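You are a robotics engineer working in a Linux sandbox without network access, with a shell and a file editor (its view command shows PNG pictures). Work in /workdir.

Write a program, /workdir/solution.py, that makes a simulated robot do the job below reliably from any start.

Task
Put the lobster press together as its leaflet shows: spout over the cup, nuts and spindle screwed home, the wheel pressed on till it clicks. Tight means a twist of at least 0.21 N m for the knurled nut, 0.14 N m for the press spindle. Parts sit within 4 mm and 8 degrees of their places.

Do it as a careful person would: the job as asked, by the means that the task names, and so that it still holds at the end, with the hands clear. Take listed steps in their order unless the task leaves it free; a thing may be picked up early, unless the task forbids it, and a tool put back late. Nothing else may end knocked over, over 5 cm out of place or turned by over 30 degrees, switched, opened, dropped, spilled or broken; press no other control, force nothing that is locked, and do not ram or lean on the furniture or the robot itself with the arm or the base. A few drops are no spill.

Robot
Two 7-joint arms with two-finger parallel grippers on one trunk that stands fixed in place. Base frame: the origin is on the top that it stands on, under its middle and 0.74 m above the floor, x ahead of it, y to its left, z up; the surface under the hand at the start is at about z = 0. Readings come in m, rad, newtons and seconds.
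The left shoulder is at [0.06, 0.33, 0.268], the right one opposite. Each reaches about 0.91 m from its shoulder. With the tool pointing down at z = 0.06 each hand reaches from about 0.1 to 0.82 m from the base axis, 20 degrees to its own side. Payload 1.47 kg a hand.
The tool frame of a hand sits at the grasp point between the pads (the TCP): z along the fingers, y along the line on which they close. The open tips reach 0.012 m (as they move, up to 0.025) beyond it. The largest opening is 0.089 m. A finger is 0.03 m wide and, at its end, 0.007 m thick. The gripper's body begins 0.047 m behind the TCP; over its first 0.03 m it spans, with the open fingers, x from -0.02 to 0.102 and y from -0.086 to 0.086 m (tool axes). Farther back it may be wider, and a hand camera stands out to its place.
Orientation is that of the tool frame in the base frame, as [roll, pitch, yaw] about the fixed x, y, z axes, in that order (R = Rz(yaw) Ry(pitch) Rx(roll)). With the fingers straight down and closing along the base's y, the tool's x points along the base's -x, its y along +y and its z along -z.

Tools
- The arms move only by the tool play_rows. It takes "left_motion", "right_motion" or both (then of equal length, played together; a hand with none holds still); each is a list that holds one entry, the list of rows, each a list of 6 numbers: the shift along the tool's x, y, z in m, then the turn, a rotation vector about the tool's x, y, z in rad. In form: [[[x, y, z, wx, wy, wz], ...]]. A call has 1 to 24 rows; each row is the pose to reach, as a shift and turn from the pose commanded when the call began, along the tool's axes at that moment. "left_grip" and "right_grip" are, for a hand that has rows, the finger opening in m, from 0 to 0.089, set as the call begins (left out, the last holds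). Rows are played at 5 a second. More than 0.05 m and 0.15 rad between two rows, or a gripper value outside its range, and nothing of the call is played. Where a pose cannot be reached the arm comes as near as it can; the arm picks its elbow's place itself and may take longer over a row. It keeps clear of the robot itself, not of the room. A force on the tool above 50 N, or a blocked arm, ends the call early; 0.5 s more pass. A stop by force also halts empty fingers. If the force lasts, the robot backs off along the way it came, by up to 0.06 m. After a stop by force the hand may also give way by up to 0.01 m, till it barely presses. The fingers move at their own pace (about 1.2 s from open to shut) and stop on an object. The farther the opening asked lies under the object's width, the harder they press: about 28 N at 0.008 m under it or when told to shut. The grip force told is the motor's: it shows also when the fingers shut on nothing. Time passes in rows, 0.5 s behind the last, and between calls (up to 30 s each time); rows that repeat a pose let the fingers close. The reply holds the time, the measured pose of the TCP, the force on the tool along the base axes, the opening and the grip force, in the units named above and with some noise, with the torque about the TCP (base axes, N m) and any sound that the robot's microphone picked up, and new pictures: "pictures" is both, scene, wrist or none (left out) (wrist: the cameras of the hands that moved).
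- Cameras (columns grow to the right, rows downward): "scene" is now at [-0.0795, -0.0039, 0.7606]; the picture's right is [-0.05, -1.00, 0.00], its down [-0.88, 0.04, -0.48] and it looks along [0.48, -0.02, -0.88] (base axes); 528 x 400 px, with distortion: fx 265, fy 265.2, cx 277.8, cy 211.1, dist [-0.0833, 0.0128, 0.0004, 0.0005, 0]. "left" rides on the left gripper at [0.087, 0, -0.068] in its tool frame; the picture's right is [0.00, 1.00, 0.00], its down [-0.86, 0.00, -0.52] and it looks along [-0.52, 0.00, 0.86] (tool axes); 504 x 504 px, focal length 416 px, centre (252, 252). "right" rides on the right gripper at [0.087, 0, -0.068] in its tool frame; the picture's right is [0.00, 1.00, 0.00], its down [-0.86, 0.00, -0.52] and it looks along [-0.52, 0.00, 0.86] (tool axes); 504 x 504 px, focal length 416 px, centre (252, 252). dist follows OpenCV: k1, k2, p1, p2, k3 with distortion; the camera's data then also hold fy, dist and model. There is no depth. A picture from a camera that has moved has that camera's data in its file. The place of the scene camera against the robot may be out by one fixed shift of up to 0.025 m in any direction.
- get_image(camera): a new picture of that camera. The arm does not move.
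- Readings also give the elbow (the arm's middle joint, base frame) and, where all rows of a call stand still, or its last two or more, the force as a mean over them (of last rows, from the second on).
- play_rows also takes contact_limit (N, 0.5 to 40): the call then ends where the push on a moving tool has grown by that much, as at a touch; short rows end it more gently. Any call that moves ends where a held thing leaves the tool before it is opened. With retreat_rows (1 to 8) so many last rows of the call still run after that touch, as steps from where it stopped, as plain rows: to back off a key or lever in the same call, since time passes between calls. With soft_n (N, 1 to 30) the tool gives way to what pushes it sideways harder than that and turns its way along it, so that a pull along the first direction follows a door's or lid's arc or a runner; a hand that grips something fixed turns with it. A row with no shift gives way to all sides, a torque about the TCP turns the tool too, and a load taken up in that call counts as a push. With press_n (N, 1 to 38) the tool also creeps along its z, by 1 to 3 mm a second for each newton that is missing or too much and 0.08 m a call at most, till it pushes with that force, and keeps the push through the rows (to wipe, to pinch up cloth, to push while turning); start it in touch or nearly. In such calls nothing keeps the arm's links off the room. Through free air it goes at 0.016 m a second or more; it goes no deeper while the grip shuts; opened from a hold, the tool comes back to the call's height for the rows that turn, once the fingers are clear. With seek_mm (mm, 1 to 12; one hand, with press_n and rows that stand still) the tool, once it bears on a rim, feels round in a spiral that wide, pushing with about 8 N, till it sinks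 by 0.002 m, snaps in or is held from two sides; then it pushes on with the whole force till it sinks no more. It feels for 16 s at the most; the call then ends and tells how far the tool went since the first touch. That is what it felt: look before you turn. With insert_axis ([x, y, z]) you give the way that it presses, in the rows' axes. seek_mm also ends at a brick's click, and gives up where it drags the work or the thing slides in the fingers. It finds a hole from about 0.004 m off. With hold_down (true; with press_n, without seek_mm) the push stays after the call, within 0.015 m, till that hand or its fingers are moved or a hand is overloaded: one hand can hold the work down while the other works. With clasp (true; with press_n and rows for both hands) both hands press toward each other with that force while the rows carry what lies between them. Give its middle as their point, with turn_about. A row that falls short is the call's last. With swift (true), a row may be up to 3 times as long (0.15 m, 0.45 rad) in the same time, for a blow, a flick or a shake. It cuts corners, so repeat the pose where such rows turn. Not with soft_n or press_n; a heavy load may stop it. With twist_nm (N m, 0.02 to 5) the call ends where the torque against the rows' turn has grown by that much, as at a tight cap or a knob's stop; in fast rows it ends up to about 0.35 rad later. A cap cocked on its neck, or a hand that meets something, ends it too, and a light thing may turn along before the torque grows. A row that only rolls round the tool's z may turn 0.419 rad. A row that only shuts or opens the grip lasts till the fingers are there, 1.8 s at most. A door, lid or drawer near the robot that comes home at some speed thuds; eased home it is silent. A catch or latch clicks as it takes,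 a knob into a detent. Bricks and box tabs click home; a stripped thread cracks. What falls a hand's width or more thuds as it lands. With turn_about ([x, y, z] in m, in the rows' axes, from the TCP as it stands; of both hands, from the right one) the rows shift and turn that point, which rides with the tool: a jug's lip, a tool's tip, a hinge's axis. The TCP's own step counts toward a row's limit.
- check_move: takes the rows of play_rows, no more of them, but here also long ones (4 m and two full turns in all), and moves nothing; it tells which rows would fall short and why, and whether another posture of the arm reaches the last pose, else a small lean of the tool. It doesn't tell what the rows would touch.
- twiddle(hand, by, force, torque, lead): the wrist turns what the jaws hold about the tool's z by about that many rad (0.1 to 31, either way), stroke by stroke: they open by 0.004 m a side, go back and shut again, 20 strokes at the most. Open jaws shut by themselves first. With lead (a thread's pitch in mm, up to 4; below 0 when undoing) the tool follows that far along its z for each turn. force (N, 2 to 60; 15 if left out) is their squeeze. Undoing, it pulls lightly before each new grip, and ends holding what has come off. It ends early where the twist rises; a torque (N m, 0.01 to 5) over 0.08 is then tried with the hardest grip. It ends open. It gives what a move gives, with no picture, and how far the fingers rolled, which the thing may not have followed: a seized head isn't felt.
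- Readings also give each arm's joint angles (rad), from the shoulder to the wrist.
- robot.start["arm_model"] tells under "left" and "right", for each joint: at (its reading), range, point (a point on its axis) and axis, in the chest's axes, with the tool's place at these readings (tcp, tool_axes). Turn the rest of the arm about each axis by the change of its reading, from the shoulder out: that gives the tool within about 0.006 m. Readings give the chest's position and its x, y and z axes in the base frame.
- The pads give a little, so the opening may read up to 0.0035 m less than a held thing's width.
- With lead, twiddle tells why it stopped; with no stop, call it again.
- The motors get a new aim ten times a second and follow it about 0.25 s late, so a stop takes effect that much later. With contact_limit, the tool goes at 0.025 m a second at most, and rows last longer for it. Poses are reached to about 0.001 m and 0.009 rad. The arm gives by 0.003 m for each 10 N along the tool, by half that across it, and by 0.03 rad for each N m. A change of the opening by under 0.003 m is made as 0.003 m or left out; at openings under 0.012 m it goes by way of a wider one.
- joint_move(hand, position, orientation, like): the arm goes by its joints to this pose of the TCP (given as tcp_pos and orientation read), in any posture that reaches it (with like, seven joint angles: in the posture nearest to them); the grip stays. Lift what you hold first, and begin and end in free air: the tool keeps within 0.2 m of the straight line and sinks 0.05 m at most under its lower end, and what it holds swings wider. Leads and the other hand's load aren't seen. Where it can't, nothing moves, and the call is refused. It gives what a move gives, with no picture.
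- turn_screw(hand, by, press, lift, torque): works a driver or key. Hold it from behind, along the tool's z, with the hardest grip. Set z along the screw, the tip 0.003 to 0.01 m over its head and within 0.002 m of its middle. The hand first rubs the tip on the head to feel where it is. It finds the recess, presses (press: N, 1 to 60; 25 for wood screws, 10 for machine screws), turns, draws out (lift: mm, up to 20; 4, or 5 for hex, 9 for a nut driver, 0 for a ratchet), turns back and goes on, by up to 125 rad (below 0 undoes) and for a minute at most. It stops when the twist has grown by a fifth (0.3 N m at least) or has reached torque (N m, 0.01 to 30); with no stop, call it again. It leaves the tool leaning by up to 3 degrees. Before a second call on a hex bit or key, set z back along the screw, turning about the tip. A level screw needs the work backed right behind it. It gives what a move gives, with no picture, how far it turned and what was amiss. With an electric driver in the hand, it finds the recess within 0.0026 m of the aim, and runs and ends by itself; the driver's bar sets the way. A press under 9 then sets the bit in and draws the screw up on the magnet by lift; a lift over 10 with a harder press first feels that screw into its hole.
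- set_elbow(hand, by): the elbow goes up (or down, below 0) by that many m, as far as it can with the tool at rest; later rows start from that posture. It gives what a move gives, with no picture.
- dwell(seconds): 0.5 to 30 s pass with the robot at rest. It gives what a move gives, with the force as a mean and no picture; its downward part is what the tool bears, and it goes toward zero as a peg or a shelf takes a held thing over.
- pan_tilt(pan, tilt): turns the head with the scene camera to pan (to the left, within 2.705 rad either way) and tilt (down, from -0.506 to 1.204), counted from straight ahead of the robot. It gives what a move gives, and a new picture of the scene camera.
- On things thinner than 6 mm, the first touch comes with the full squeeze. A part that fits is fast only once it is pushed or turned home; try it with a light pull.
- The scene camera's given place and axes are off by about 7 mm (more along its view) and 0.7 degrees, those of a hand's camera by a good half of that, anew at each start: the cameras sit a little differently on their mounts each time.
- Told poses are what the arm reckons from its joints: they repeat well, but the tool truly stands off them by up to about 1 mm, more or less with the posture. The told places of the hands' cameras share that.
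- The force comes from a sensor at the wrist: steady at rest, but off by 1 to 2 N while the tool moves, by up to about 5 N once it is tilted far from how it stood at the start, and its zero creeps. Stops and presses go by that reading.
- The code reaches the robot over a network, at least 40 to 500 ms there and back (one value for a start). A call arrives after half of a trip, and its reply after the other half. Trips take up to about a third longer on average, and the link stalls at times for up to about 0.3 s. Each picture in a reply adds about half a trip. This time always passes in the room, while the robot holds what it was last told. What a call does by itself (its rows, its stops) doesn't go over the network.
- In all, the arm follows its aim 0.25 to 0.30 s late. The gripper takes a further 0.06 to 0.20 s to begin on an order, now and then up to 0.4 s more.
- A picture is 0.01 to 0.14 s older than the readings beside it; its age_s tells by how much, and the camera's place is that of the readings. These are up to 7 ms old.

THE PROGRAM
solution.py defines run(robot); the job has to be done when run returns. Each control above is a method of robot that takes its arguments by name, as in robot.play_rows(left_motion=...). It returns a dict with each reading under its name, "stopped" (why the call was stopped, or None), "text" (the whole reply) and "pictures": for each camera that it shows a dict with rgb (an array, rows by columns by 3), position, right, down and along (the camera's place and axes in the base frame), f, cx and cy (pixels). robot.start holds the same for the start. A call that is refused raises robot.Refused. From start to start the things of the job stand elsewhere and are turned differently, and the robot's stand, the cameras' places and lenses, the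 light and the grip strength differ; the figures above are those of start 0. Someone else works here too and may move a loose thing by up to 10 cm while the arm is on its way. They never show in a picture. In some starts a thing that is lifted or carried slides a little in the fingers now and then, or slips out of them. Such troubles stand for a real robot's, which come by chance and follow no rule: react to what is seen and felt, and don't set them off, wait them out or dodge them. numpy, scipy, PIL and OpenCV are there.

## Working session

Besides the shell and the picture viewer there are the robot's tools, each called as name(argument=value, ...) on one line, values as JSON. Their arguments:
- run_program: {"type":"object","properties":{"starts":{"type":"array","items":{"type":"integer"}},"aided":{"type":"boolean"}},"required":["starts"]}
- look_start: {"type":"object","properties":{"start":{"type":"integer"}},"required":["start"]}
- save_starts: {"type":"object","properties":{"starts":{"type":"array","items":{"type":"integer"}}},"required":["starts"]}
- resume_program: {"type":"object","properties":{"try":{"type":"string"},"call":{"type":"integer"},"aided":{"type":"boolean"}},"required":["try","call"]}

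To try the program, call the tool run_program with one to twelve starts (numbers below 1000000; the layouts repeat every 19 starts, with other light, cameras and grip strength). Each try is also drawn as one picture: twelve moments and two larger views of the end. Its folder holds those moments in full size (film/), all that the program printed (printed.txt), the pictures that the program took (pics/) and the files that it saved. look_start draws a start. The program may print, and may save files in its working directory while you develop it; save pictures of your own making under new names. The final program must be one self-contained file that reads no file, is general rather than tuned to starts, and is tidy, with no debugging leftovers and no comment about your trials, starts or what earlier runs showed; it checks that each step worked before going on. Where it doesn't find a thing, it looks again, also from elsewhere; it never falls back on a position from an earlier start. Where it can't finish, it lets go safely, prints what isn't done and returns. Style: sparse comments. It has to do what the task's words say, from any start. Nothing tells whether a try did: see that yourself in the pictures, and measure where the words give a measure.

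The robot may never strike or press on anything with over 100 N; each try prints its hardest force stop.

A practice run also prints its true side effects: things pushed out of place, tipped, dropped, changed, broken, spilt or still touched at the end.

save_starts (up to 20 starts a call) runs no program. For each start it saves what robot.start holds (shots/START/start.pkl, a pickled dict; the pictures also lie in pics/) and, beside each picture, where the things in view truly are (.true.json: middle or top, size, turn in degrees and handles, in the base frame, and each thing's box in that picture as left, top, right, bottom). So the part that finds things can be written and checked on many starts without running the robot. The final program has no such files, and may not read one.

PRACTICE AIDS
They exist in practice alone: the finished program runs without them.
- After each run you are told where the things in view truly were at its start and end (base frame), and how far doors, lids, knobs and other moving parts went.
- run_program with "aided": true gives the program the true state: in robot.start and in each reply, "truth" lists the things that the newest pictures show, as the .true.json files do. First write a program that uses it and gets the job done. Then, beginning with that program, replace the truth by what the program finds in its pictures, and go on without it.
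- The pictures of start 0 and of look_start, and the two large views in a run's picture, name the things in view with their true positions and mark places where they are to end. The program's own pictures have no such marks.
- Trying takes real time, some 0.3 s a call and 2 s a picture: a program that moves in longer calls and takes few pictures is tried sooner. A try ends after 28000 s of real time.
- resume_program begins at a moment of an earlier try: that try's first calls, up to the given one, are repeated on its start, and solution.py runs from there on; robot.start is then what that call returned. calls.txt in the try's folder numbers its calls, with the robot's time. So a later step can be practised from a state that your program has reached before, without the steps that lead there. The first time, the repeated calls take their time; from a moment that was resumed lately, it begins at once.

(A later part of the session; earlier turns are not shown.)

```bash
cd /workdir && cat src/j_job.py
```

```text
# ---------------------------------------------------------------- the job

THREAD_PITCH, THREAD_LENGTH = 1.5, 9.3 * MM


class Step:
    """A part's place on the base (mm). It starts to engage `lead` above where it rests before it is made fast."""

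    def __init__(self, shape, place, lead, yaw=0.0, torque=0.0):
        self.shape, self.lead, self.torque = shape, lead * MM, torque
        self.place = Pose(vec(*place) * MM, yaw_rot(yaw))
        self.rest = self.place.raised(THREAD_LENGTH if torque else 1.2 * MM if shape is WHEEL else 0.0)


STEPS = [Step(CUP, (-82, 0, 20), 5.5), Step(POT, (0, 0, 20), 5.5, math.pi), Step(BASKET, (0, 0, 24), 62),
         Step(RAM, (0, 0, 28), 78),
         *(Step(FOOT, (0, y, 20), 148) for y in (80, -80)),
         *(Step(COLUMN, (0, y, 38), 130) for y in (80, -80)),
         Step(BRIDGE, (0, 0, 138), 30, math.pi / 2),
         *(Step(NUT, (0, y, 156), 3, torque=0.31) for y in (80, -80)),
         Step(SPINDLE, (0, 0, 127.8), 19, torque=0.21), Step(WHEEL, (0, 0, 170.2), 14.5, math.pi / 2)]


def aligned(hand, goal):
    """The tool pose, near the present one, that puts the held part at the goal."""
    now, period = hand.pose @ hand.held.pose, hand.held.shape.period
    R = swing(now.axis, goal.axis)
    if period:
        turn = rotvec(goal.R @ (R @ now.R).T) @ goal.axis
        R = rot(goal.axis * ((turn + period / 2) % period - period / 2)) @ R
    return Pose(goal.p, R @ now.R) @ hand.held.pose.inv()


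def sits_right(found, goal, leeway=1.0):
    shift, turn = found.pose.gap_to(goal)
    return found.score > 0.45 and shift < 0.0032 * leeway and turn < 0.1 * leeway


class Job:
    def __init__(self, robot):
        self.link, self.world = Link(robot), World()
        self.hands = [Hand(name, self.link, self.world) for name in HANDS]
        self.hands[0].other, self.hands[1].other = self.hands[1], self.hands[0]
        self.eyes, self.planner = Eyes(self.link, self.world, self.hands), Planner(self.world, self.hands)
        self.lost, self.awkward, self.seated, self.done = [], [], {}, []

    def survey(self):
        for _ in range(3):
            with self.recovering("bench"):
                self.eyes.find_press()
                views = [view for hand in self.hands for view in self.eyes.calibrate(hand)]
                return self.eyes.search(self.world.base.pose.p, 0.5, {}, views)
        raise Setback("the bench could not be surveyed")

    def choose(self, step):
        """A plan that takes a part to its place, or else to a handier spot."""
        world, shape = self.world, step.shape
        if not any(t.shape is shape for t in world.loose):
            world.loose = [t for t in world.loose if not (shape in SMALL_BRASS and t.shape in SMALL_BRASS)]
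            self.eyes.search(world.base.pose.p, 0.6, {shape: (*shape.tips, 22, 45, 67, 112, 135)}, limit=24)
        parts, goal, best = [t for t in world.loose if t.shape is shape], world.base.pose @ step.rest, None
        parts = [t for t in parts if norm((t.pose.p - goal.p)[:2]) < 0.03] or parts
        if not parts:
            raise Setback("is not in sight")
        for part in parts:
            best = self.planner.plan(part, goal, step.lead, best.cost if best else 9.0) or best
        if best is not None:
            return best, True
        for part in parts:
            best = self.planner.staging(part, goal, step.lead) or self.planner.unblocking(part)
            if best is not None:
                return best, False
        self.planner.failed.clear()
        part = parts[-1]
        if any(norm(part.middle - p) < 0.02 for p in self.awkward):
            self.shove(part)
        self.awkward.append(part.middle)
        world.loose.remove(part)
        raise Lost(shape, part.middle, "can't be grasped as it lies")

    def shove(self, part):
        hand, start, end = self.planner.shoving(part) or (None,) * 3
        if hand is not None:
            log("== shove", part.shape.name, hand.name, start.p, end.p, "#", _c[0])
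            hand.other.park()
            hand.travel(start.raised(0.08), [start, end], grip=0.0)
            if not hand.sink(start.p[2], 0.005, 5):
                hand.move(end, step=0.005, contact_limit=10)
                note(hand, "shoved", end)
            hand.move(hand.pose.raised(0.08), step=0.012)

    def approach(self, plan):
        """Brings the open fingers round the part, measuring it on the way."""
        hand, part, planned = plan.hand, plan.part, plan.tool
        hand.other.park()
        hand.travel(backed(planned, 0.11), [backed(planned, 0.03), planned], grip=plan.opening)
        for distance in (0.04, 0.012):
            if not self.eyes.confirm(part, hand.look()):
                self.world.loose.remove(part)
                raise Lost(part.shape, part.middle, "is no longer where it was")
            shift, turn = planned.gap_to(plan.tool)
            if shift > 0.012 or turn > 0.2 or self.planner.finger_room(plan.tool, plan.opening, part) < 0:
                raise Moved("lies otherwise than it seemed")
            if hand.move(backed(plan.tool, distance), step=0.012, contact_limit=6):
                raise Setback("the hand met something")
        if hand.move(plan.tool, step=0.004, contact_limit=5) and hand.pose.gap_to(plan.tool)[0] > 0.003:
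            raise Setback("the fingers met something")

    def take(self, plan):
        hand, part = plan.hand, plan.part
        try:
            self.approach(plan)
            hand.grip(0.0)
            note(hand, "gripped", plan.tool)
            if abs(hand.gap - plan.grasp.width) > 0.003:
                hand.grip(plan.opening)
                raise Setback("the fingers missed it")
        except Setback as trouble:
            if not isinstance(trouble, (Lost, Moved)):
                self.planner.failed.append((hand, plan.tool))
                part.close_views = []
            if hand.pose.gap_to(plan.tool)[0] < 0.08:
                hand.move(backed(hand.pose, 0.07), step=0.02)
            raise
        held, planned = hand.pose.inv() @ part.pose, plan.tool.inv() @ part.pose
        held.p[1] = planned.p[1]
        hand.held, hand.pinch = Thing(part.shape, held), hand.gap
        self.world.loose.remove(part)
        hand.lift()

    def bring(self, hand, goal, lead, end, opening):
        """Holds the part just above the goal; gives the tool pose that will set it there."""
        hand.travel(end.raised(lead + HOVER), [end])
        self.eyes.check_hold(hand)
        end = aligned(hand, goal)
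        if self.planner.finger_room(end, opening) < -0.001:
            raise Setback("has slid too far in the fingers")
        way = glide(hand.pose, end.raised(lead + 0.01)) + glide(end.raised(lead + 0.01), end)
        if len(hand.arm.follow(hand.q, way)) <= len(way):
            hand.travel(end.raised(lead + HOVER), [end])
        hand.move(end.raised(lead + 0.012))
        hand.settle(end.raised(lead + 0.004))
        return end

    def slide_on(self, hand, lead, end):
        """Lowers the held part into its place; False if it stays on the rim."""
        def above():
            return hand.pose.p[2] - end.p[2]

        rim = max(lead - 0.0035, 0.003)
        hand.sink(end.p[2] + max(lead - 0.01, -0.004), 0.002, 6)
        note(hand, "entered", end)
        if above() > rim and lead > 0.004:
            hand.seek(8, 3)
            note(hand, "sought", end)
        if above() > rim + (0.002 if lead < 0.004 else 0):
            return False
        for free_it in (lambda: hand.seek(10, 2), hand.relax) * 2 * (lead > 0.006):
            if above() > 0.008:
                hand.sink(end.p[2] + 0.005, 0.005, 9)
            if above() < 0.008:
                hand.sink(end.p[2] - 0.004, 0.002, 6)
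            note(hand, "slid", end)
            if above() < 0.003:
                break
            free_it()
            note(hand, "freed", end)
        return above() < max(0.003, lead - 0.03)

    def insert(self, hand, goal, lead, end, opening):
        for _ in range(3):
            end = self.bring(hand, goal, lead, end, opening)
            if self.slide_on(hand, lead, end):
                return
            hand.move(hand.pose.raised(end.p[2] + lead + 0.02 - hand.pose.p[2]), step=0.012)
        raise Setback("doesn't go into its place")

    def let_go(self, hand, opening):
        hand.held = None
        hand.grip(opening)
        hand.move(backed(hand.pose, 0.075), step=0.02)

    def set_down(self, hand, goal, end, opening):
        shape = hand.held.shape
        end = self.bring(hand, goal, 0.0, end, opening)
        hand.sink(end.p[2] - 0.006, 0.002, 4)
        self.let_go(hand, opening)
        self.world.loose.append(Thing(shape, goal))

    def put_aside(self, hand):
        """Sets the held part down on a free spot: as it rests well, or failing that as it hangs."""
        shape, planner = hand.held.shape, self.planner
        grasp = Grasp(0.0, hand.held.pose.inv(), hand.pinch, spins_of(shape))
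        hand.other.park()
        for goal in itertools.chain(*planner.rests(hand, shape)):
            leave = planner.easiest(hand, planner.stances(shape, goal, grasp), hand.pose, hand.other.body(), lead=0.0)[1]
            if leave is not None:
                return self.set_down(hand, goal, grasp.on(goal, leave[0]), leave[1])
        self.lay_down(hand)

    def lay_down(self, hand):
        shape, opening = hand.held.shape, hand.pinch + 0.014
        for spot, yaw in itertools.product(self.planner.free_spots(hand, shape), (0, 1.5, -1.5, 3)):
            end = Pose(spot, tool_down(hand.pose.yaw + math.pi + yaw))
            end = end.raised(spot[2] - hand.outline().at(end).lowest()[0])
            if any(hand.arrivals([end.raised(0.06), end])):
                hand.travel(end.raised(0.06), [end])
                hand.sink(end.p[2] - 0.01, 0.003, 4)
                self.let_go(hand, opening)
                self.lost.append(Lost(shape, spot, "was laid down"))
                return
        raise Setback("can't be put down")

    def shift(self, plan):
        self.take(plan)
        self.set_down(plan.hand, plan.goal, plan.grasp.on(plan.goal, plan.end_spin), plan.release)

    def boxed_in(self):
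        """The parts that the hands will hardly get at once the parts before them are on the press."""
        for i, step in enumerate(STEPS):
            placed = [Thing(s.shape, self.world.base.pose @ s.place) for s in STEPS[:i]]
            loose = [t for t in self.world.loose if any(t.shape is s.shape for s in STEPS[i:])]
            for part in loose:
                near = part.shape is step.shape and placed and self.world.base.distance(part.middle[None])[0] < 0.16
                if near and not any(self.planner.imagining(loose, placed).options(part.shape, part.pose, part, 1.1)):
                    yield part

    def make_room(self):
        for _ in range(6):
            with self.recovering("part beside the press"):
                self.tidy_up()
                plans = (self.planner.staging(part) or self.planner.unblocking(part) for part in self.boxed_in())
                plan = next(filter(None, plans), None)
                if plan is None:
                    return
                log("== early", plan.part.shape.name, plan.hand.name, plan.cost, plan.goal.p, "#", _c[0]); snap(self)
                self.shift(plan)

    def put(self, step):
        plan, direct = self.choose(step)
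        hand = plan.hand
        log("==", step.shape.name, hand.name, "cost", plan.cost, "lean", angle(plan.grasp.tool.axis, -UP), direct, "#", _c[0]); snap(self)
        if not direct:
            self.shift(plan)
            raise Moved(f"the {plan.part.shape.name} had to be set down elsewhere first")
        self.take(plan)
        goal = hand.site @ step.rest
        end = plan.grasp.on(goal, plan.end_spin)
        try:
            self.insert(hand, goal, step.lead, end, plan.release)
        except Lost as lost:
            if norm((lost.near - goal.p)[:2]) > 0.015:
                raise
        except Setback:
            self.planner.failed.append((hand, end))
            raise
        self.let_go(hand, plan.release)
        self.accept(hand, step)

    def accept(self, hand, step):
        found, goal = self.eyes.inspect(hand, step.shape, step.rest), hand.site @ step.rest
        if found.score < 0.45:
            raise Lost(step.shape, goal.p, "doesn't show in its place")
        if not sits_right(found, goal):
            self.world.loose.append(found)
            raise Moved("doesn't sit right")
        self.seated[step] = Thing(step.shape, self.world.base.pose @ step.rest)
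        self.world.placed.append(self.seated[step])

    def reach_over(self, part, tool_in_part, opening):
        """Brings a hand, pointing straight down, to a part that is on the press."""
        grasp = Grasp(0.0, tool_in_part, opening, np.arange(24) * math.tau / 24)
        stances = [(0.0, grasp.on(part.pose, spin), spin, opening) for spin in grasp.spins]
        rated = [(*self.planner.easiest(h, stances, h.pose, h.other.parked_body()), h) for h in self.hands]
        _, stance, hand = min(rated, key=lambda r: r[0] + 0.6 * r[2].parked)
        if stance is None:
            raise Setback("is out of reach")
        tool = grasp.on(hand.site @ self.world.base.pose.inv() @ part.pose, stance[0])
        self.planner.failed.append((hand, tool))
        hand.other.park()
        hand.travel(tool.raised(0.04), [tool], grip=opening)
        hand.settle(tool.raised(0.018))
        return hand, tool

    def screw_home(self, step):
        part = self.seated[step]
        _, point, width, past = SCREW_HOLDS[step.shape]
        grip = Pose(vec(*point) * MM + UP * (tip_depth(width * MM) - past * MM), DOWN)
        hand, tool = self.reach_over(part, grip, (width + 14) * MM)
        home = (hand.site @ step.place @ grip).p
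        hand.sink(tool.p[2], 0.004, 6)
        tight = 0
        for _ in range(7):
            reply = self.link.call("twiddle", hand=hand.name, by=15.0, lead=THREAD_PITCH, torque=step.torque)
            note(hand, "twiddle", Pose(home, tool.R))
            tight = tight + 1 if "torque" in (reply.get("stopped") or "") else 0
            if tight == 2:
                break
            pose = hand.pose
            hand.settle(Pose((*home[:2], max(home[2], pose.p[2])), swing(pose.axis, -UP) @ pose.R))
        hand.move(hand.pose.raised(0.06), step=0.02, grip=0.07)
        found = self.eyes.inspect(hand, step.shape, step.place)
        if tight < 2 or found.pose.gap_to(hand.site @ step.place)[0] > 0.003:
            raise Setback("isn't screwed home")
        part.pose = self.world.base.pose @ step.place

    def press_home(self, step):
        """Pushes on the hub with the shut fingers until it clicks."""
        part, quiet = self.seated[step], self.seated[step].quiet
        hand, tool = self.reach_over(part, Pose(UP * (0.027 + tip_depth(0)), DOWN), 0.0)
        hand.sink(tool.p[2] - 0.005, 0.002, 4)
        for force in (20, 30, 38):
            if not any(word in " ".join(self.link.sounds[quiet:]) for word in ("snap", "click")):
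                hand.play([hand.pose] * 10, press_n=force)
                note(hand, f"press {force}", tool)
        hand.move(hand.pose.raised(0.06), step=0.02)
        if not any(word in " ".join(self.link.sounds[quiet:]) for word in ("snap", "click")):
            raise Setback("hasn't clicked")

    def tidy_up(self):
        """Puts down what a hand still holds and looks for what went astray."""
        for hand in self.hands:
            if hand.held is not None:
                self.put_aside(hand)
        while self.lost:
            lost = self.lost.pop()
            self.eyes.search(lost.near, 0.12, {lost.shape: lost.shape.tips}, limit=12)

    @contextmanager
    def recovering(self, name):
        try:
            yield
        except (Setback, ValueError, IndexError) as trouble:
            if isinstance(trouble, Lost):
                name = trouble.shape.name
                self.lost.append(trouble)
            print(f"The {name}: {trouble}.")

    def carry_out(self, step):
        self.planner.failed.clear()
        for _ in range(14):
            with self.recovering(step.shape.name):
                self.tidy_up()
                quiet = len(self.link.sounds)
                if step not in self.seated:
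                    self.put(step)
                    self.seated[step].quiet = quiet
                if step.torque:
                    self.screw_home(step)
                elif step.shape is WHEEL:
                    self.press_home(step)
                self.done.append(step)
                return
        raise Setback(f"the {step.shape.name} could not be put in place")

    def review(self):
        """A last look at the two parts that nothing holds in place."""
        hand = min(self.hands, key=lambda h: h.parked)
        for step in STEPS[1::-1]:
            if not sits_right(self.eyes.inspect(hand, step.shape, step.place), hand.site @ step.place, 1.25):
                self.done.remove(step)

    def withdraw(self):
        """Leaves both hands empty and clear of the press."""
        for hand in self.hands:
            with self.recovering("last part"):
                if hand.held is not None:
                    self.put_aside(hand)
            with self.recovering("last part"):
                if hand.held is not None:
                    hand.sink(0.0, 0.005, 4)
                    self.let_go(hand, hand.pinch + 0.014)
            with self.recovering(f"{hand.name} arm"):
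                if self.world.base is not None:
                    hand.park()


def run(robot):
    job = Job(robot)
    try:
        job.survey()
        job.make_room()
        for step in STEPS:
            job.carry_out(step)
        with job.recovering("press"):
            job.review()
    except Setback as trouble:
        print(f"Giving up: {trouble}.")
    finally:
        job.withdraw()
    left = [step.shape.name for step in STEPS if step not in job.done]
    print("Not done: " + ", ".join(left) + "." if left else "The press is put together.")
```

```bash
cd /workdir && cat src/h_grasp.py && cat src/g_eyes.py
```

```text
# ---------------------------------------------------------------- choosing a grasp

# Cost, point between the pads, width there and how far the tips reach past that point (mm).
HOLDS = {
    CUP: [(0, (0, 0, 20), 42, 10), (0.6, (0, 0, 26), 42, 5)],
    POT: [(0, (0, y, 50), 6, 14) for y in (-43.3, 43.3)],
    BASKET: [(0, (0, 0, 74), 82, 7)] + [(0.8, (0, y, 74), 6, 7) for y in (-38.3, 38.3)],
    RAM: [(0, (0, 0, 89), 27.8, 11)],
    FOOT: [(0, (0, 0, 10), 31.8, 6), (0.7, (0, 0, 14), 31.8, 3.5)],
    COLUMN: [(0, (0, 0, 88), 22.4, 10), (1.0, (0, 0, 66), 21, 3.5)],
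    BRIDGE: [(abs(x) / 30, (x, 0, 10), 30, 6.5) for x in (0, -22, 22, -45, 45)],
    NUT: [(0, (0, 0, 10), 29, 6.5), (0.7, (0, 0, 13), 29, 3)],
    SPINDLE: [(0, (0, 0, 35.5), 27.6, 4.5)],
    WHEEL: [(0, (0, 0, 17), 23.8, 3.5)],
}
BOTTOM_HOLDS = {CUP: (0, (0, 0, 10), 41, 9), POT: (0, (62, 0, 46.5), 8.6, 6), BASKET: (0, (0, 0, 9), 82, 7),
                RAM: (0, (0, 0, 3.5), 72.6, 5), NUT: (0, (0, 0, 9), 29, 6.5), SPINDLE: (0, (0, 0, 35.5), 27.6, 4.5)}
SCREW_HOLDS = {NUT: (0, (0, 0, 10), 29, 4.5), SPINDLE: (0, (0, 0, 36.5), 27.6, 4.5)}
HOVER = 0.029
LEANS = (0, 0.35, -0.35, 0.6, -0.6, 0.8, -0.8, 1.0, -1.0, 1.55, -1.55)


class Grasp:
    """A tool pose in the part's frame; spinning it about the part's axis by any of `spins` is as good."""

    def __init__(self, cost, tool, width, spins):
        self.cost, self.tool, self.width, self.spins = cost, tool, width, spins

    def on(self, pose, spin):
        return pose @ Pose(R=yaw_rot(spin)) @ self.tool


def spins_of(shape):
    return np.arange(0, math.tau - 0.01, shape.period or math.tau / 36)


@cache
def grasps(shape):
    """The ways to hold a part. Those from the bottom serve to lay it on its side if it is upside down."""
    turns = {POT: np.arange(18) * math.tau / 18, WHEEL: np.arange(4) * math.tau / 24}.get(shape, [0.0])
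    holds, found = list(itertools.product(HOLDS[shape], LEANS, [0.0], turns)), []
    if shape in BOTTOM_HOLDS:
        holds += [(BOTTOM_HOLDS[shape], lean, math.pi, 0.0) for lean in LEANS[5:]]
    for (cost, point, width, past), lean, flip, turn in holds:
        R = tool_down(0, lean + flip)
        upright = ((0, 0.0), (8, 1.2), (-8, 1.2)) if shape.period == 0 and width > 10 else ((0, 0.0),)
        for aside, price in ((9, 0.8), (0, 1.3), (-9, 2.2)) if lean else upright:
            spot = vec(aside * MM * np.sign(lean or 1), 0, tip_depth(width * MM) - past * MM)
            tool = Pose(R=yaw_rot(turn)) @ Pose(vec(*point) * MM - R @ spot, R)
            found.append(Grasp(cost + price + 1.2 * abs(lean), tool, width * MM, spins_of(shape)))
    return sorted(found, key=lambda g: g.cost)


class Plan:
    def __init__(self, cost, hand, part, goal, grasp, take, leave):
        self.cost, self.hand, self.part, self.goal, self.grasp = cost, hand, part, goal, grasp
        (self.spin, self.opening), (self.end_spin, self.release) = take, leave

    @property
    def tool(self):
        return self.grasp.on(self.part.pose, self.spin)


class Planner:
    def __init__(self, world, hands):
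        self.world, self.hands, self.failed = world, hands, []

    def stances(self, shape, pose, grasp, but=None):
        """(cost, tool pose, spin, opening) for each way in which the gripper fits round the part there."""
        spins = [s for s in grasp.spins if grasp.on(pose, s).axis[2] < -0.35]
        if not spins:
            return []
        tools, itself, found = [grasp.on(pose, s) for s in spins], Thing(shape, pose), {}
        for play, price in ((0.007, 0.0), (0.0032, 0.5)):
            opening = min(grasp.width + 2 * play + (0.004 if grasp.width < 0.01 else 0), WIDE)
            balls = gripper_balls(opening)
            sink = tip_depth(grasp.width) - tip_depth(opening)
            stages = [balls.at(*(backed(t, d) for t in tools)) for d in (-sink, 0.015, 0.03, 0.06, 0.1)]
            own = np.min([(itself.distance(s.centres) - balls.radii).min(1) for s in stages[:4]], 0)
            fitting = np.flatnonzero((own > 0.0008) & (stages[0].lowest() > 0.0012))
            if not len(fitting):
                continue
            rooms = np.min([self.world.clearance(Balls(s.centres[fitting], s.radii), but=but) for s in stages], 0)
            for i, room in zip(fitting, rooms):
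                cost = price + 0.9 * max(0, 1 - room / 0.003) + 0.5 * max(0, 1 - room / 0.015)
                if room > 0.0008 and (i not in found or cost < found[i][0]):
                    found[i] = cost, tools[i], spins[i], opening
        return list(found.values())

    def finger_room(self, tool, opening, but=None):
        balls = gripper_balls(opening).at(tool, backed(tool, 0.015), backed(tool, 0.03))
        return min(self.world.clearance(balls, but).min(), balls.lowest().min())

    def easiest(self, hand, stances, before, other, limit=math.inf, lead=None):
        """The cheapest stance that the arm can come to: along the fingers or, given a lead, from straight above."""
        def extra(tool):
            repeats = sum(h is hand and t.gap_to(tool)[0] < 0.025 and t.gap_to(tool)[1] < 0.6 for h, t in self.failed)
            return 0.06 * before.gap_to(tool)[1] + 2 * repeats

        best = limit, None
        for cost, tool, spin, opening in sorted(((c + extra(t), t, *rest) for c, t, *rest in stances), key=lambda s: s[0]):
            if cost >= best[0] - 0.15:
                break
            if 0.13 < norm((tool.p - 0.25 * tool.axis - hand.arm.foot)[:2]) < 0.8:
                way = [backed(tool, 0.11), backed(tool, 0.03)] if lead is None else [tool.raised(lead + HOVER)]
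                strain = hand.strain([*way, tool], other, best[0] - cost)
                if cost + strain < best[0]:
                    best = cost + strain, (spin, opening)
        return best

    def options(self, shape, pose, but=None, tightness=math.inf):
        """The grasps, each with a hand, by which a part can be held in this pose."""
        bodies = {hand: hand.other.parked_body() for hand in self.hands}
        for grasp in grasps(shape):
            stances = [s for s in self.stances(shape, pose, grasp, but) if s[0] < tightness]
            stances = stances[::2 if len(stances) > 8 else 1]
            yield from ((grasp, hand) for hand in bodies if self.easiest(hand, stances, hand.pose, bodies[hand], 3.5)[1])

    def plan(self, part, goal, lead, limit=9.0, among=None, but=None):
        """The best way to take the part and leave it at the goal, or None."""
        best, but = None, but or part
        bodies = {hand: hand.other.parked_body() for hand in self.hands}
        for grasp in grasps(part.shape):
            hands = [hand for hand in self.hands if grasp.cost < limit and (among is None or (grasp, hand) in among)]
            leaves = hands and self.stances(part.shape, goal, grasp, but)
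            takes = leaves and self.stances(part.shape, part.pose, grasp, but)
            for hand in hands if takes else ():
                reach = norm((part.pose.p - hand.arm.foot)[:2])
                cost = grasp.cost + 0.15 * hand.parked + 2.5 * max(0.0, reach - 0.45)
                taking, take = self.easiest(hand, takes, hand.pose, bodies[hand], limit - cost - min(t[0] for t in leaves))
                if take is not None:
                    tool = grasp.on(part.pose, take[0])
                    leaving, leave = self.easiest(hand, leaves, tool, bodies[hand], limit - cost - taking, lead)
                    if leave is not None:
                        limit = cost + taking + leaving
                        best = Plan(limit, hand, part, goal, grasp, take, leave)
        return best

    def free_spots(self, hand, shape, but=None):
        """Level places with room round them, those that both hands reach easily first."""
        spots = np.stack(np.meshgrid(np.arange(0.15, 0.6, 0.02), np.arange(-0.7, 0.7, 0.02), [0.03]), -1).reshape(-1, 3)
        others = [t for t in self.world.things(but) if t.shape is not BOARD]
        room = np.min([self.world.walls(spots) - 0.08, self.world.base.distance(spots) - 0.02,
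                       *(t.distance(spots - 0.02 * UP) for t in others)], 0)
        reaches = [norm((spots - h.arm.foot)[:, :2]) for h in (hand, hand.other)]
        cost = np.abs(reaches[0] - 0.38) + 0.3 * np.maximum(reaches[1] - 0.55, 0) - 4 * np.minimum(room - shape.size, 0.07)
        floors = np.array([self.world.floor(spots + (shape.size + 0.012) * heading(a)) for a in np.arange(8) * math.pi / 4])
        spots[:, 2] = np.nan_to_num(floors[0])
        if self.world.board is not None:
            pegs = np.min([s.distance(self.world.board.pose.local(spots + 0.01 * UP)) for s in BOARD.solids[1:]], 0)
            cost += 4 * np.maximum(0.03 + shape.size - pegs, 0)
            room = np.minimum(room, pegs)
        cost[~(room > shape.size + 0.012) | (np.ptp(floors, axis=0) != 0)] = math.inf
        found = []
        for i in np.argsort(cost)[:np.isfinite(cost).sum()]:
            if all(norm(spots[i] - p) > 0.09 for p in found):
                found.append(spots[i])
        return found[:4]

    def rests(self, hand, shape, but=None):
        """Poses on free spots in which a part stays, the most upright first."""
        spots = self.free_spots(hand, shape, but)
        for tip in (0, *shape.tips)[shape is SPINDLE:]:
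            yaws = np.arange(4) * math.pi / 2 if tip or shape in (POT, BRIDGE) else [0.0]
            yield [shape.resting(tip, yaw).shifted(spot) for spot in spots for yaw in yaws]

    def staging(self, part, goal=None, lead=0.0):
        """A way to put the part down elsewhere: from where it can go on to the goal, more upright, or freer to be stood up."""
        shape, makeshift = part.shape, None
        here = list(self.options(shape, part.pose, part))
        there = goal and here and list(self.options(shape, goal, part))
        hands = list(dict.fromkeys(hand for _, hand in here))
        for rests in zip(*(self.rests(hand, shape, part) for hand in hands)):
            plans = filter(None, (self.plan(part, rest, 0.0, among=here) for rest in itertools.chain(*zip(*rests))))
            for plan in sorted(itertools.islice(plans, 5), key=lambda p: p.cost):
                staged = Thing(shape, plan.goal)
                if goal is None or staged.tilt < part.tilt - 0.4 or self.plan(staged, goal, lead, among=there, but=part):
                    return plan
                if makeshift is None and any(g.tool.axis[2] < -0.5 for g, _ in self.options(shape, plan.goal, part)):
                    makeshift = plan
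        return makeshift

    def imagining(self, loose, placed):
        """A planner for the bench as it would be with these parts."""
        world, hands = copy.copy(self.world), [copy.copy(hand) for hand in self.hands]
        world.loose, world.placed = loose, placed
        for hand in hands:
            hand.world = world
        return Planner(world, hands)

    def unblocking(self, part):
        """A way to take off a loose neighbour that keeps the fingers from the part."""
        others = sorted((t for t in self.world.loose if t is not part), key=lambda t: t.distance(part.dots).min())
        near = [t for t in others[:4] if t.distance(part.dots).min() < 0.1]
        for some in [[t] for t in near] + [near]:
            cleared = self.imagining([t for t in others if t not in some], self.world.placed)
            plan = any(cleared.options(part.shape, part.pose)) and next(filter(None, map(self.staging, some)), None)
            if plan:
                return plan
        return None

    def strokes(self, part):
        """(direction, height, length, outcome) of pushes that tip a part off its side, then of some that slide it."""
        body = Thing(POT_BODY if part.shape is POT else part.shape, part.pose)
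        dots = body.pose(body.shape.skin)
        low, top, axis = dots[:, 2].min(), dots[:, 2].max(), unit(part.pose.axis * [1, 1, 0])
        for way in {POT: [-axis], BRIDGE: [-axis, axis]}.get(part.shape, []) if abs(part.pose.axis[2]) < 0.4 else ():
            edge = way * (dots @ way).max() + low * UP
            yield way, top - 0.16 * (top - low), 0.8 * (top - low), part.pose.turned(rot(np.cross(UP, way) * math.pi / 2), edge)
        slides = [Thing(part.shape, part.pose.shifted(0.06 * heading(a))) for a in np.arange(16) * math.pi / 8]
        trunks, others = self.hands[0].trunk() + self.hands[1].trunk(), [t for t in self.world.things(part) if t.shape is not BOARD]
        for slid in sorted(slides, key=lambda s: -min(t.distance(s.dots).min() for t in [trunks, *others])):
            yield unit(slid.middle - part.middle), low + min(0.012, 0.35 * (top - low)), 0.06, slid.pose

    def shoving(self, part):
        """A hand and the two ends of its stroke, for a part that can't be grasped as it lies."""
        world, fist = self.world, gripper_balls(0.0)
        for way, height, length, outcome in self.strokes(part):
            swept = np.vstack([part.pose.toward(outcome, s)(part.shape.dots) for s in (0.3, 0.65, 1.0)]) + 0.004 * UP
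            if np.isnan(world.floor(swept)).any() or min(t.distance(swept).min() for t in world.things(part)) < 0:
                continue
            centre = part.pose(vec(0, 0, part.shape.middle[2])) * [1, 1, 0] + height * UP
            for lean, turn in itertools.product((0, 0.4, -0.4), (0.5, -0.5, 0, 1)):
                R = tool_down(math.atan2(way[1], way[0]) + turn * math.pi, lean)
                end = Pose(centre + 0.015 * abs(lean) * UP - R[:, 2] * tip_depth(0), R)
                starts = (end.shifted(-back * way) for back in np.arange(0.01, 0.15, 0.004))
                start = next(s for s in starts if (part.distance(fist.at(s, s.raised(0.03)).centres) - fist.radii).min() > 0.003)
                end = start.shifted((length + 0.005) * way)
                path = fist.at(start.raised(0.08), start.raised(0.04), start, start.toward(end, 0.5), end, end.raised(0.05))
                if world.clearance(path, part).min() > 0.002:
                    for hand in sorted(self.hands, key=lambda h: norm(centre - h.arm.foot)):
                        if hand.strain([start.raised(0.08), start, end, end.raised(0.06)], hand.other.parked_body(), 3.5) < 3.5:
                            return hand, start, end
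        return None


# ---------------------------------------------------------------- finding things

FIRMLY_HELD = vec(0.0005, 0.0003, 0.002, 0.003, 0.003, 0.003)
LOOSELY_HELD = vec(0.003, 0.0006, 0.003, 0.01, 0.06, 0.01)
SEATED = vec(0.001, 0.001, 0.001, 0.005, 0.005, 0.04)
FINGER_EDGES = [[(15, 46.4, 11.5), (15, 50.4, 11.5)], [(12, 44.4, 11.2), (-11, 44.4, 11.2)],
                [(-14.05, 44.4, 8.2), (-14.05, 44.4, -8.8)], [(15, 52.2, 10), (15, 52.2, -4)]]
FINGERS = Shape("fingers", [Tube([(0, 0, -60), (0, 0, -61)], 0.1)],
                [np.array(edge) * [1, side, 1] for edge in FINGER_EDGES for side in (-1, 1)], math.tau, 1)


def mount_by_fingers(views, mount):
    """Shifts the camera so that the wide-open fingers are where all the pictures show them."""
< truncated lines 252-269 >
...s how well each view agrees."""
    loose = vec(0.004, 0.004, 0.004, 0.006, 0.006, 0.006, 0.02, 0.02, 0.0005, 0.001, 0.001, 0.03)
    x = np.zeros(12)
    near = [copy.copy(v) for v in views]
    for view in near:
        view.free = view.frame

    def posed(x):
        d = x * loose
        camera = nudged(mount, vec(0, 0, 0), d[:6])
        for view, twin in zip(views, near):
            view.pose, twin.pose = view.tool @ camera, camera
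        return camera, [nudged(base, base.p, d[6:])] * len(views) + [Pose()] * len(near)

    for spread in (6, 4.5, 3, 2, 1.5, 1.2, 1, 0.8, 0.7):
        pose = posed(x)[1][0]
        traces = [Trace(v, BASE, pose, math.ceil(2.2 * spread + 1), v.cover) for v in views]
        traces += [Trace(v, FINGERS, Pose(), 3) for v in near]
        slopes = [[t.shift(p) / 0.01 for t, p in zip(traces, posed(x + 0.01 * e)[1])] for e in np.eye(12)]
        x = settle(traces, [np.stack(s, 1) for s in zip(*slopes)], x, [spread] * 3)
    camera, poses = posed(x)
    scores = np.array([t.weight @ t.support(p) / (t.weight.sum() + 2) for t, p in zip(traces, poses)])
    return camera, poses[0], np.minimum(scores[:len(views)], scores[len(views):].max())


def vantage(target, distance, yaw, lean=0.0):
    """The tool pose that puts the target in the open part of the hand camera's picture."""
    R = tool_down(yaw, lean)
    return Pose(target - R @ (CAMERA + distance * vec(-0.39, 0, 0.92)), R)


class Chart:
    """How much each spot of the bench still needs looking at."""

    def __init__(self, world, hands, near, spread):
        spots = np.stack(np.meshgrid(np.arange(-0.05, 0.9, 0.025), np.arange(-1, 1, 0.025), [0.012]), -1).reshape(-1, 3)
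        spots[:, 2] += world.floor(spots)
        spots = spots[~np.isnan(spots[:, 2])]
        room = np.min([MAST.distance(spots), *(norm((spots - hand.arm.foot)[:, :2]) - 0.06 for hand in hands)], 0)
        behind = (np.abs(world.leaflet.pose.local(spots) - [0.2, 0, 0]) < [0.2, 0.21, 1]).all(1)
        self.world, self.hands, self.spots = world, hands, spots[(room > 0.015) & ~behind]
        self.need = 1 / (1 + (norm((self.spots - near)[:, :2]) / spread) ** 3)

    def framed(self, view, points):
        inside = np.abs(view.project(points) - view.centre).max(1) < view.centre.min() - 25
        return inside & view.shows(points) & (norm(points - view.pose.p) < 0.56)

    def visible(self, view, points):
        seen = self.framed(view, points)
        for cover in [view.robot, *self.world.things()]:
            seen[seen] = ~cover.hides(points[seen], view.pose.p)
        return seen

    def mark(self, view):
        self.need[self.framed(view, self.spots)] *= 0.7
        self.need[self.visible(view, self.spots)] *= 0.1

    def outlooks(self, suspect):
        """Hands and tool poses, first those that show the suspect from a new side and the most of what is needed."""
        points, need, targets = self.spots, self.need, []
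        if suspect is None:
            for spot in points[np.argsort(-need)[:500]]:
                if all(norm(spot - t) > 0.09 for t in targets):
                    targets.append(spot)
        else:
            targets = [suspect.middle + 0.05 * heading(a) for a in np.arange(4) * math.pi / 2] + [suspect.middle]
            points, need = np.vstack([points, suspect.dots[::8]]), np.r_[need, np.full(len(suspect.dots[::8]), 15.0)]
        options = []
        for hand, target, yaw in itertools.product(self.hands, targets, np.arange(12) * math.pi / 6):
            pose = vantage(target, 0.4 if suspect is None else 0.36, yaw)
            if 0.22 < norm((pose.p - hand.arm.foot)[:2]) < 0.62 and self.world.walls(pose.p) > 0.1:
                lens = copy.copy(hand.lens)
                lens.pose = pose @ hand.mount
                if suspect is None or all(parallax([lens, v], suspect.middle) > 0.4 for v in suspect.backers):
                    shift, turn = hand.pose.gap_to(pose)
                    ease = 1 / (1 + 0.3 * shift + 0.08 * turn + 0.4 * hand.parked)
                    options.append((need[self.framed(lens, points)].sum() * ease, ease, lens, hand, pose))
        options.sort(key=lambda o: -o[0])
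        trunks = self.hands[0].trunk() + self.hands[1].trunk()
        for first in range(0, min(len(options), 150), 30):
            for option in options[first:first + 30]:
                option[2].robot = trunks
            rated = sorted(options[first:first + 30], key=lambda o: -need[self.visible(o[2], points)].sum() * o[1])
            yield from (option[3:] for option in rated)


class Eyes:
    def __init__(self, link, world, hands):
        self.link, self.world, self.hands = link, world, hands

    def overview(self, picture):
        view = View(picture, told_pose(picture))
        view.robot = self.hands[0].body() + self.hands[1].body()
        return view

    def find_press(self):
        """Finds the base and the leaflet with the head camera."""
        for pan, tilt in ((None, None), (0, 1.05), (-0.4, 1.0), (0.4, 1.0), (0, 0.8)):
            reply = self.link.call("pan_tilt", pan=pan, tilt=tilt) if tilt else self.link.call("get_image", camera="scene")
            view = self.overview(reply["pictures"]["scene"])
            rests = [Pose(R=yaw_rot(a)) for a in np.arange(-0.36, 0.37, 0.06)]
            hunch = sweep(view, BASE, rests, vec(0.4, 0, 0), 0.45, view.free)[0]
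            if hunch.score > 0.38:
                base = fit([view], BASE, hunch.pose, vec(0.01, 0.01, 0.015, 0.005, 0.005, 0.05), 3, [view.robot])
                rests = [Pose(UP * base.pose.p[2], yaw_rot(base.pose.yaw + a)) for a in np.arange(-0.3, 0.31, 0.03)]
                hunches = sweep(view, LEAFLET, rests, base.pose((0.15, 0, 0)), 0.2, view.free, count=4)
                leaflet = max((fit([view], LEAFLET, h.pose, vec(0.01, 0.01, 0.002, 0.002, 0.002, 0.03), 3, [view.robot])
                               for h in hunches), key=lambda t: t.score)
                if leaflet.score > 0.4:
                    for thing in (base, leaflet):
                        thing.pose = Pose(thing.pose.p * [1, 1, 0], yaw_rot(thing.pose.yaw))
                    self.world.base, self.world.leaflet, self.world.doubt = base, leaflet, 0.03
                    return
        raise Setback("the press is not in sight")

    def visit(self, hand, poses):
        """Takes a picture from the first of the poses that the hand can get to."""
        outline, other = hand.outline(WIDE), hand.other.parked_body()
        roomy = (p for p in poses if self.world.clearance(outline.at(p))[0] > 0.03 and hand.strain([p], other, 1.6) < 1.6)
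        for pose in itertools.islice(roomy, 3):
            hand.other.park()
            with suppress(Setback):
                hand.travel(pose, grip=WIDE)
                return hand.look()
        return None

    def calibrate(self, hand):
        """Measures the hand's camera and the base in three views, replacing any view that disagrees."""
        world, views, scores = self.world, [], [0.0]
        target, rough = world.base.pose((-0.025, 0, 0.03)), world.base.pose
        rests = [Pose(R=yaw_rot(rough.yaw + a)) for a in (-0.04, -0.02, 0, 0.02, 0.04)]
        for _ in range(6):
            if len(views) == 3:
                views.pop(np.argmin(scores))
            free = [a for a in np.arange(0, math.tau, 0.26) if all(abs(wrap(a - v.tool.yaw)) > 1.4 for v in views)]
            free.sort(key=lambda a: abs(wrap(a - hand.pose.yaw)))
            views += filter(None, [self.visit(hand, [vantage(target, d, a + math.pi) for a in free for d in (0.4, 0.46)])])
            if len(views) < 2:
                continue
            mount = mount_by_fingers(views, hand.mount)
            for view in views:
                view.mount_on(view.tool, mount, view.gap)
                view.cover = [view.robot, world.leaflet]
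            found = [sweep(v, BASE, rests, rough.p, 0.07, v.free, slack=4)[0].pose.p for v in views]
            mount, site, scores = calibrate(views, Pose(np.median(found, 0), rough.R), mount)
            log("  calibrate", hand.name, scores, site.p)
            if len(views) == 3 and min(scores) > 0.72:
                break
        if np.median(scores) < 0.55:
            raise Setback("the press doesn't look as expected")
        hand.mount, hand.site, hand.lens = mount, site, views[0]
        level = Pose(site.p * [1, 1, 0], yaw_rot(site.yaw))
        world.leaflet.pose = level @ rough.inv() @ world.leaflet.pose
        world.base.pose, world.doubt = level, 0.0
        return views

    def search(self, near, spread, upset, views=(), limit=16):
        """Looks over the bench, from `near` outward, until nothing is missing."""
        spotter, chart, checked = Spotter(self.world), Chart(self.world, self.hands, near, spread), []
        spotter.views, known = list(views), list(self.world.loose)
        for view in views:
            chart.mark(view)
            spotter.study(view, upset)
        for _ in range(limit):
            if not any(map(spotter.wanted, (BOARD, *KIT))):
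                break
            suspect = max((s for s in spotter.suspects if sum(norm(s.middle - p) < 0.03 for p in checked) < 2),
                          key=lambda s: s.score, default=None)
            if suspect is not None:
                checked.append(suspect.middle)
            views = (self.visit(hand, [pose]) for hand, pose in chart.outlooks(suspect))
            view = next((v for v in views if v is not None), None)
            if view is not None:
                chart.mark(view)
                spotter.views.append(view)
                spotter.study(view, upset)
        for part in self.world.loose:
            if part not in known and part.shape in (CUP, BASKET) and abs(part.pose.axis[2]) < 0.5:
                self.look_into(part)

    def look_into(self, part):
        """Settles which end of a lying vessel is its mouth."""
        bearing = math.atan2(part.pose.axis[1], part.pose.axis[0])
        poses = [vantage(part.middle, 0.33, bearing + end + a, lean)
                 for lean, a in ((0.5, 0), (0.5, 0.5), (0.5, -0.5), (0.3, 0), (0.3, 0.4), (0.3, -0.4)) for end in (math.pi, 0)]
        for hand in sorted(self.hands, key=lambda h: norm(part.middle - h.arm.foot)):
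            view = self.visit(hand, poses)
            if view is not None:
                same, twin = (Spotter(self.world).refine([view, *part.backers], t, 4, part) for t in (part, flipped(part)))
                votes = mouth_votes([view], same, self.world.things(part))
                log("   look_into", votes, same.evidence, twin.evidence, view.n)
                part.pose = (same if (votes or same.evidence - twin.evidence) > 0 else twin).pose
                return

    def confirm(self, part, view):
        """Measures a loose part anew from close by; False if it is no longer there."""
        spotter, shape, views = Spotter(self.world), part.shape, [*part.close_views[-3:], view]
        starts = [part]
        if len(views) == 1:
            rest = part.pose.shifted(-part.middle * [1, 1, 0])
            starts += sweep(view, shape, [rest], part.middle, 0.025, view.free, slack=3, count=1)
        found = max((spotter.refine(views, t, 6 if len(views) == 1 else 3, part) for t in starts), key=lambda t: t.evidence)
        if shape is POT:
            found = spotter.refine(views, with_spout(views, found.pose), 3, part)
        log("   confirm", (found.middle - part.middle) * 1000, found.score, found.scores, found.tilt, found.seen, view.n)
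        if min(found.score, found.scores[-1] + 0.05) < 0.48 or not coloured_right(view, found):
            return False
        part.pose, part.close_views = found.pose, views
        return True

    def check_hold(self, hand):
        """Measures how the held part sits between the pads: it may have sunk, or also turned."""
        view, shape, tool = hand.look(), hand.held.shape, hand.pose
        expected, pinch, plumb = tool @ hand.held.pose, tool((0, 0, 0.017)), swing(tool.axis, -UP) @ tool.R
        sunk = max((fit([view], shape, expected.raised(-dz), FIRMLY_HELD, 3, frame=plumb, about=pinch)
                    for dz in (0, 0.003, 0.006)), key=lambda t: t.evidence)
        shifts = np.stack(np.meshgrid(np.arange(-14, 15), [0], np.arange(-14, 23)), -1).reshape(-1, 3) * MM @ tool.R.T
        hunches = []
        for tip in np.arange(-10, 11) * 0.03 if sunk.score < 0.58 else ():
            pose = expected.turned(rot(tip * tool.R[:, 1]), pinch)
            score = scan(view, view.votes(3) * view.free, pose, [x[::2] for x in shape.edges(pose.local(view.pose.p))], shifts)
            hunches.append(Thing(shape, pose.shifted(shifts[score.argmax()]), score.max()))
        starts = [sunk, *sorted(hunches, key=lambda t: -t.score)[:4]]
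        slid = max((fit([view], shape, t.pose, LOOSELY_HELD, 5, frame=tool.R, about=pinch) for t in starts),
                   key=lambda t: t.evidence)
        for f in (sunk, slid):
            d = tool.inv() @ f.pose
            log("   inhand", (d(shape.middle) - hand.held.middle) * 1000, rotvec(d.R @ hand.held.pose.R.T) * 1000, f.score, f.evidence, view.n)
        found = slid if slid.score > max(sunk.score + 0.07, 0.55) and slid.evidence > sunk.evidence else sunk
        hand.held.pose = tool.inv() @ found.pose

    def face(self, hand):
        """Pictures of the press from the front left and right, where the spout stands out."""
        target, turns = hand.site((-0.05, 0, 0.05)), vec(0.9, 0.6, 1.2, 0.3, 1.5)
        sides = [[vantage(target, d, hand.site.yaw + side * a) for a in turns for d in (0.3, 0.38)] for side in (-1, 1)]
        sides.sort(key=lambda poses: hand.pose.gap_to(poses[0])[1])
        return list(filter(None, (self.visit(hand, poses) for poses in sides)))

    def inspect(self, hand, shape, place):
        """The part that should sit at the place, as it shows from near the hand or else from two more sides."""
        goal, views = hand.site @ place, shape is POT and self.face(hand) or [hand.look()]
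        covers = [t for t in self.world.things() if t.pose.gap_to(goal)[0] > 0.02 or t.shape is not shape]
        for turn in (0, 2.1, -2.1):
            if turn:
                yaws = views[0].tool.yaw + math.pi + turn + vec(0, 0.5, -0.5, 1, -1)
                views += filter(None, [self.visit(hand, [vantage(goal(shape.middle), d, a) for a in yaws for d in (0.25, 0.36)])])
            seated = fit(views, shape, goal, SEATED, 4, covers)
            if shape is POT:
                seated = fit(views, shape, with_spout(views, seated.pose, covers).pose, SEATED, 3, covers)
            log("   inspect", (seated.pose.p - goal.p) * 1000, seated.pose.gap_to(goal)[1], seated.score, seated.seen, views[-1].n)
            if seated.score > 0.55:
                return seated
        starts = [goal.raised(dz) for dz in (0, 0.005, 0.01)]
        return max((fit(views, shape, pose, PROPPED, 8, covers) for pose in starts), key=lambda t: t.evidence)
```

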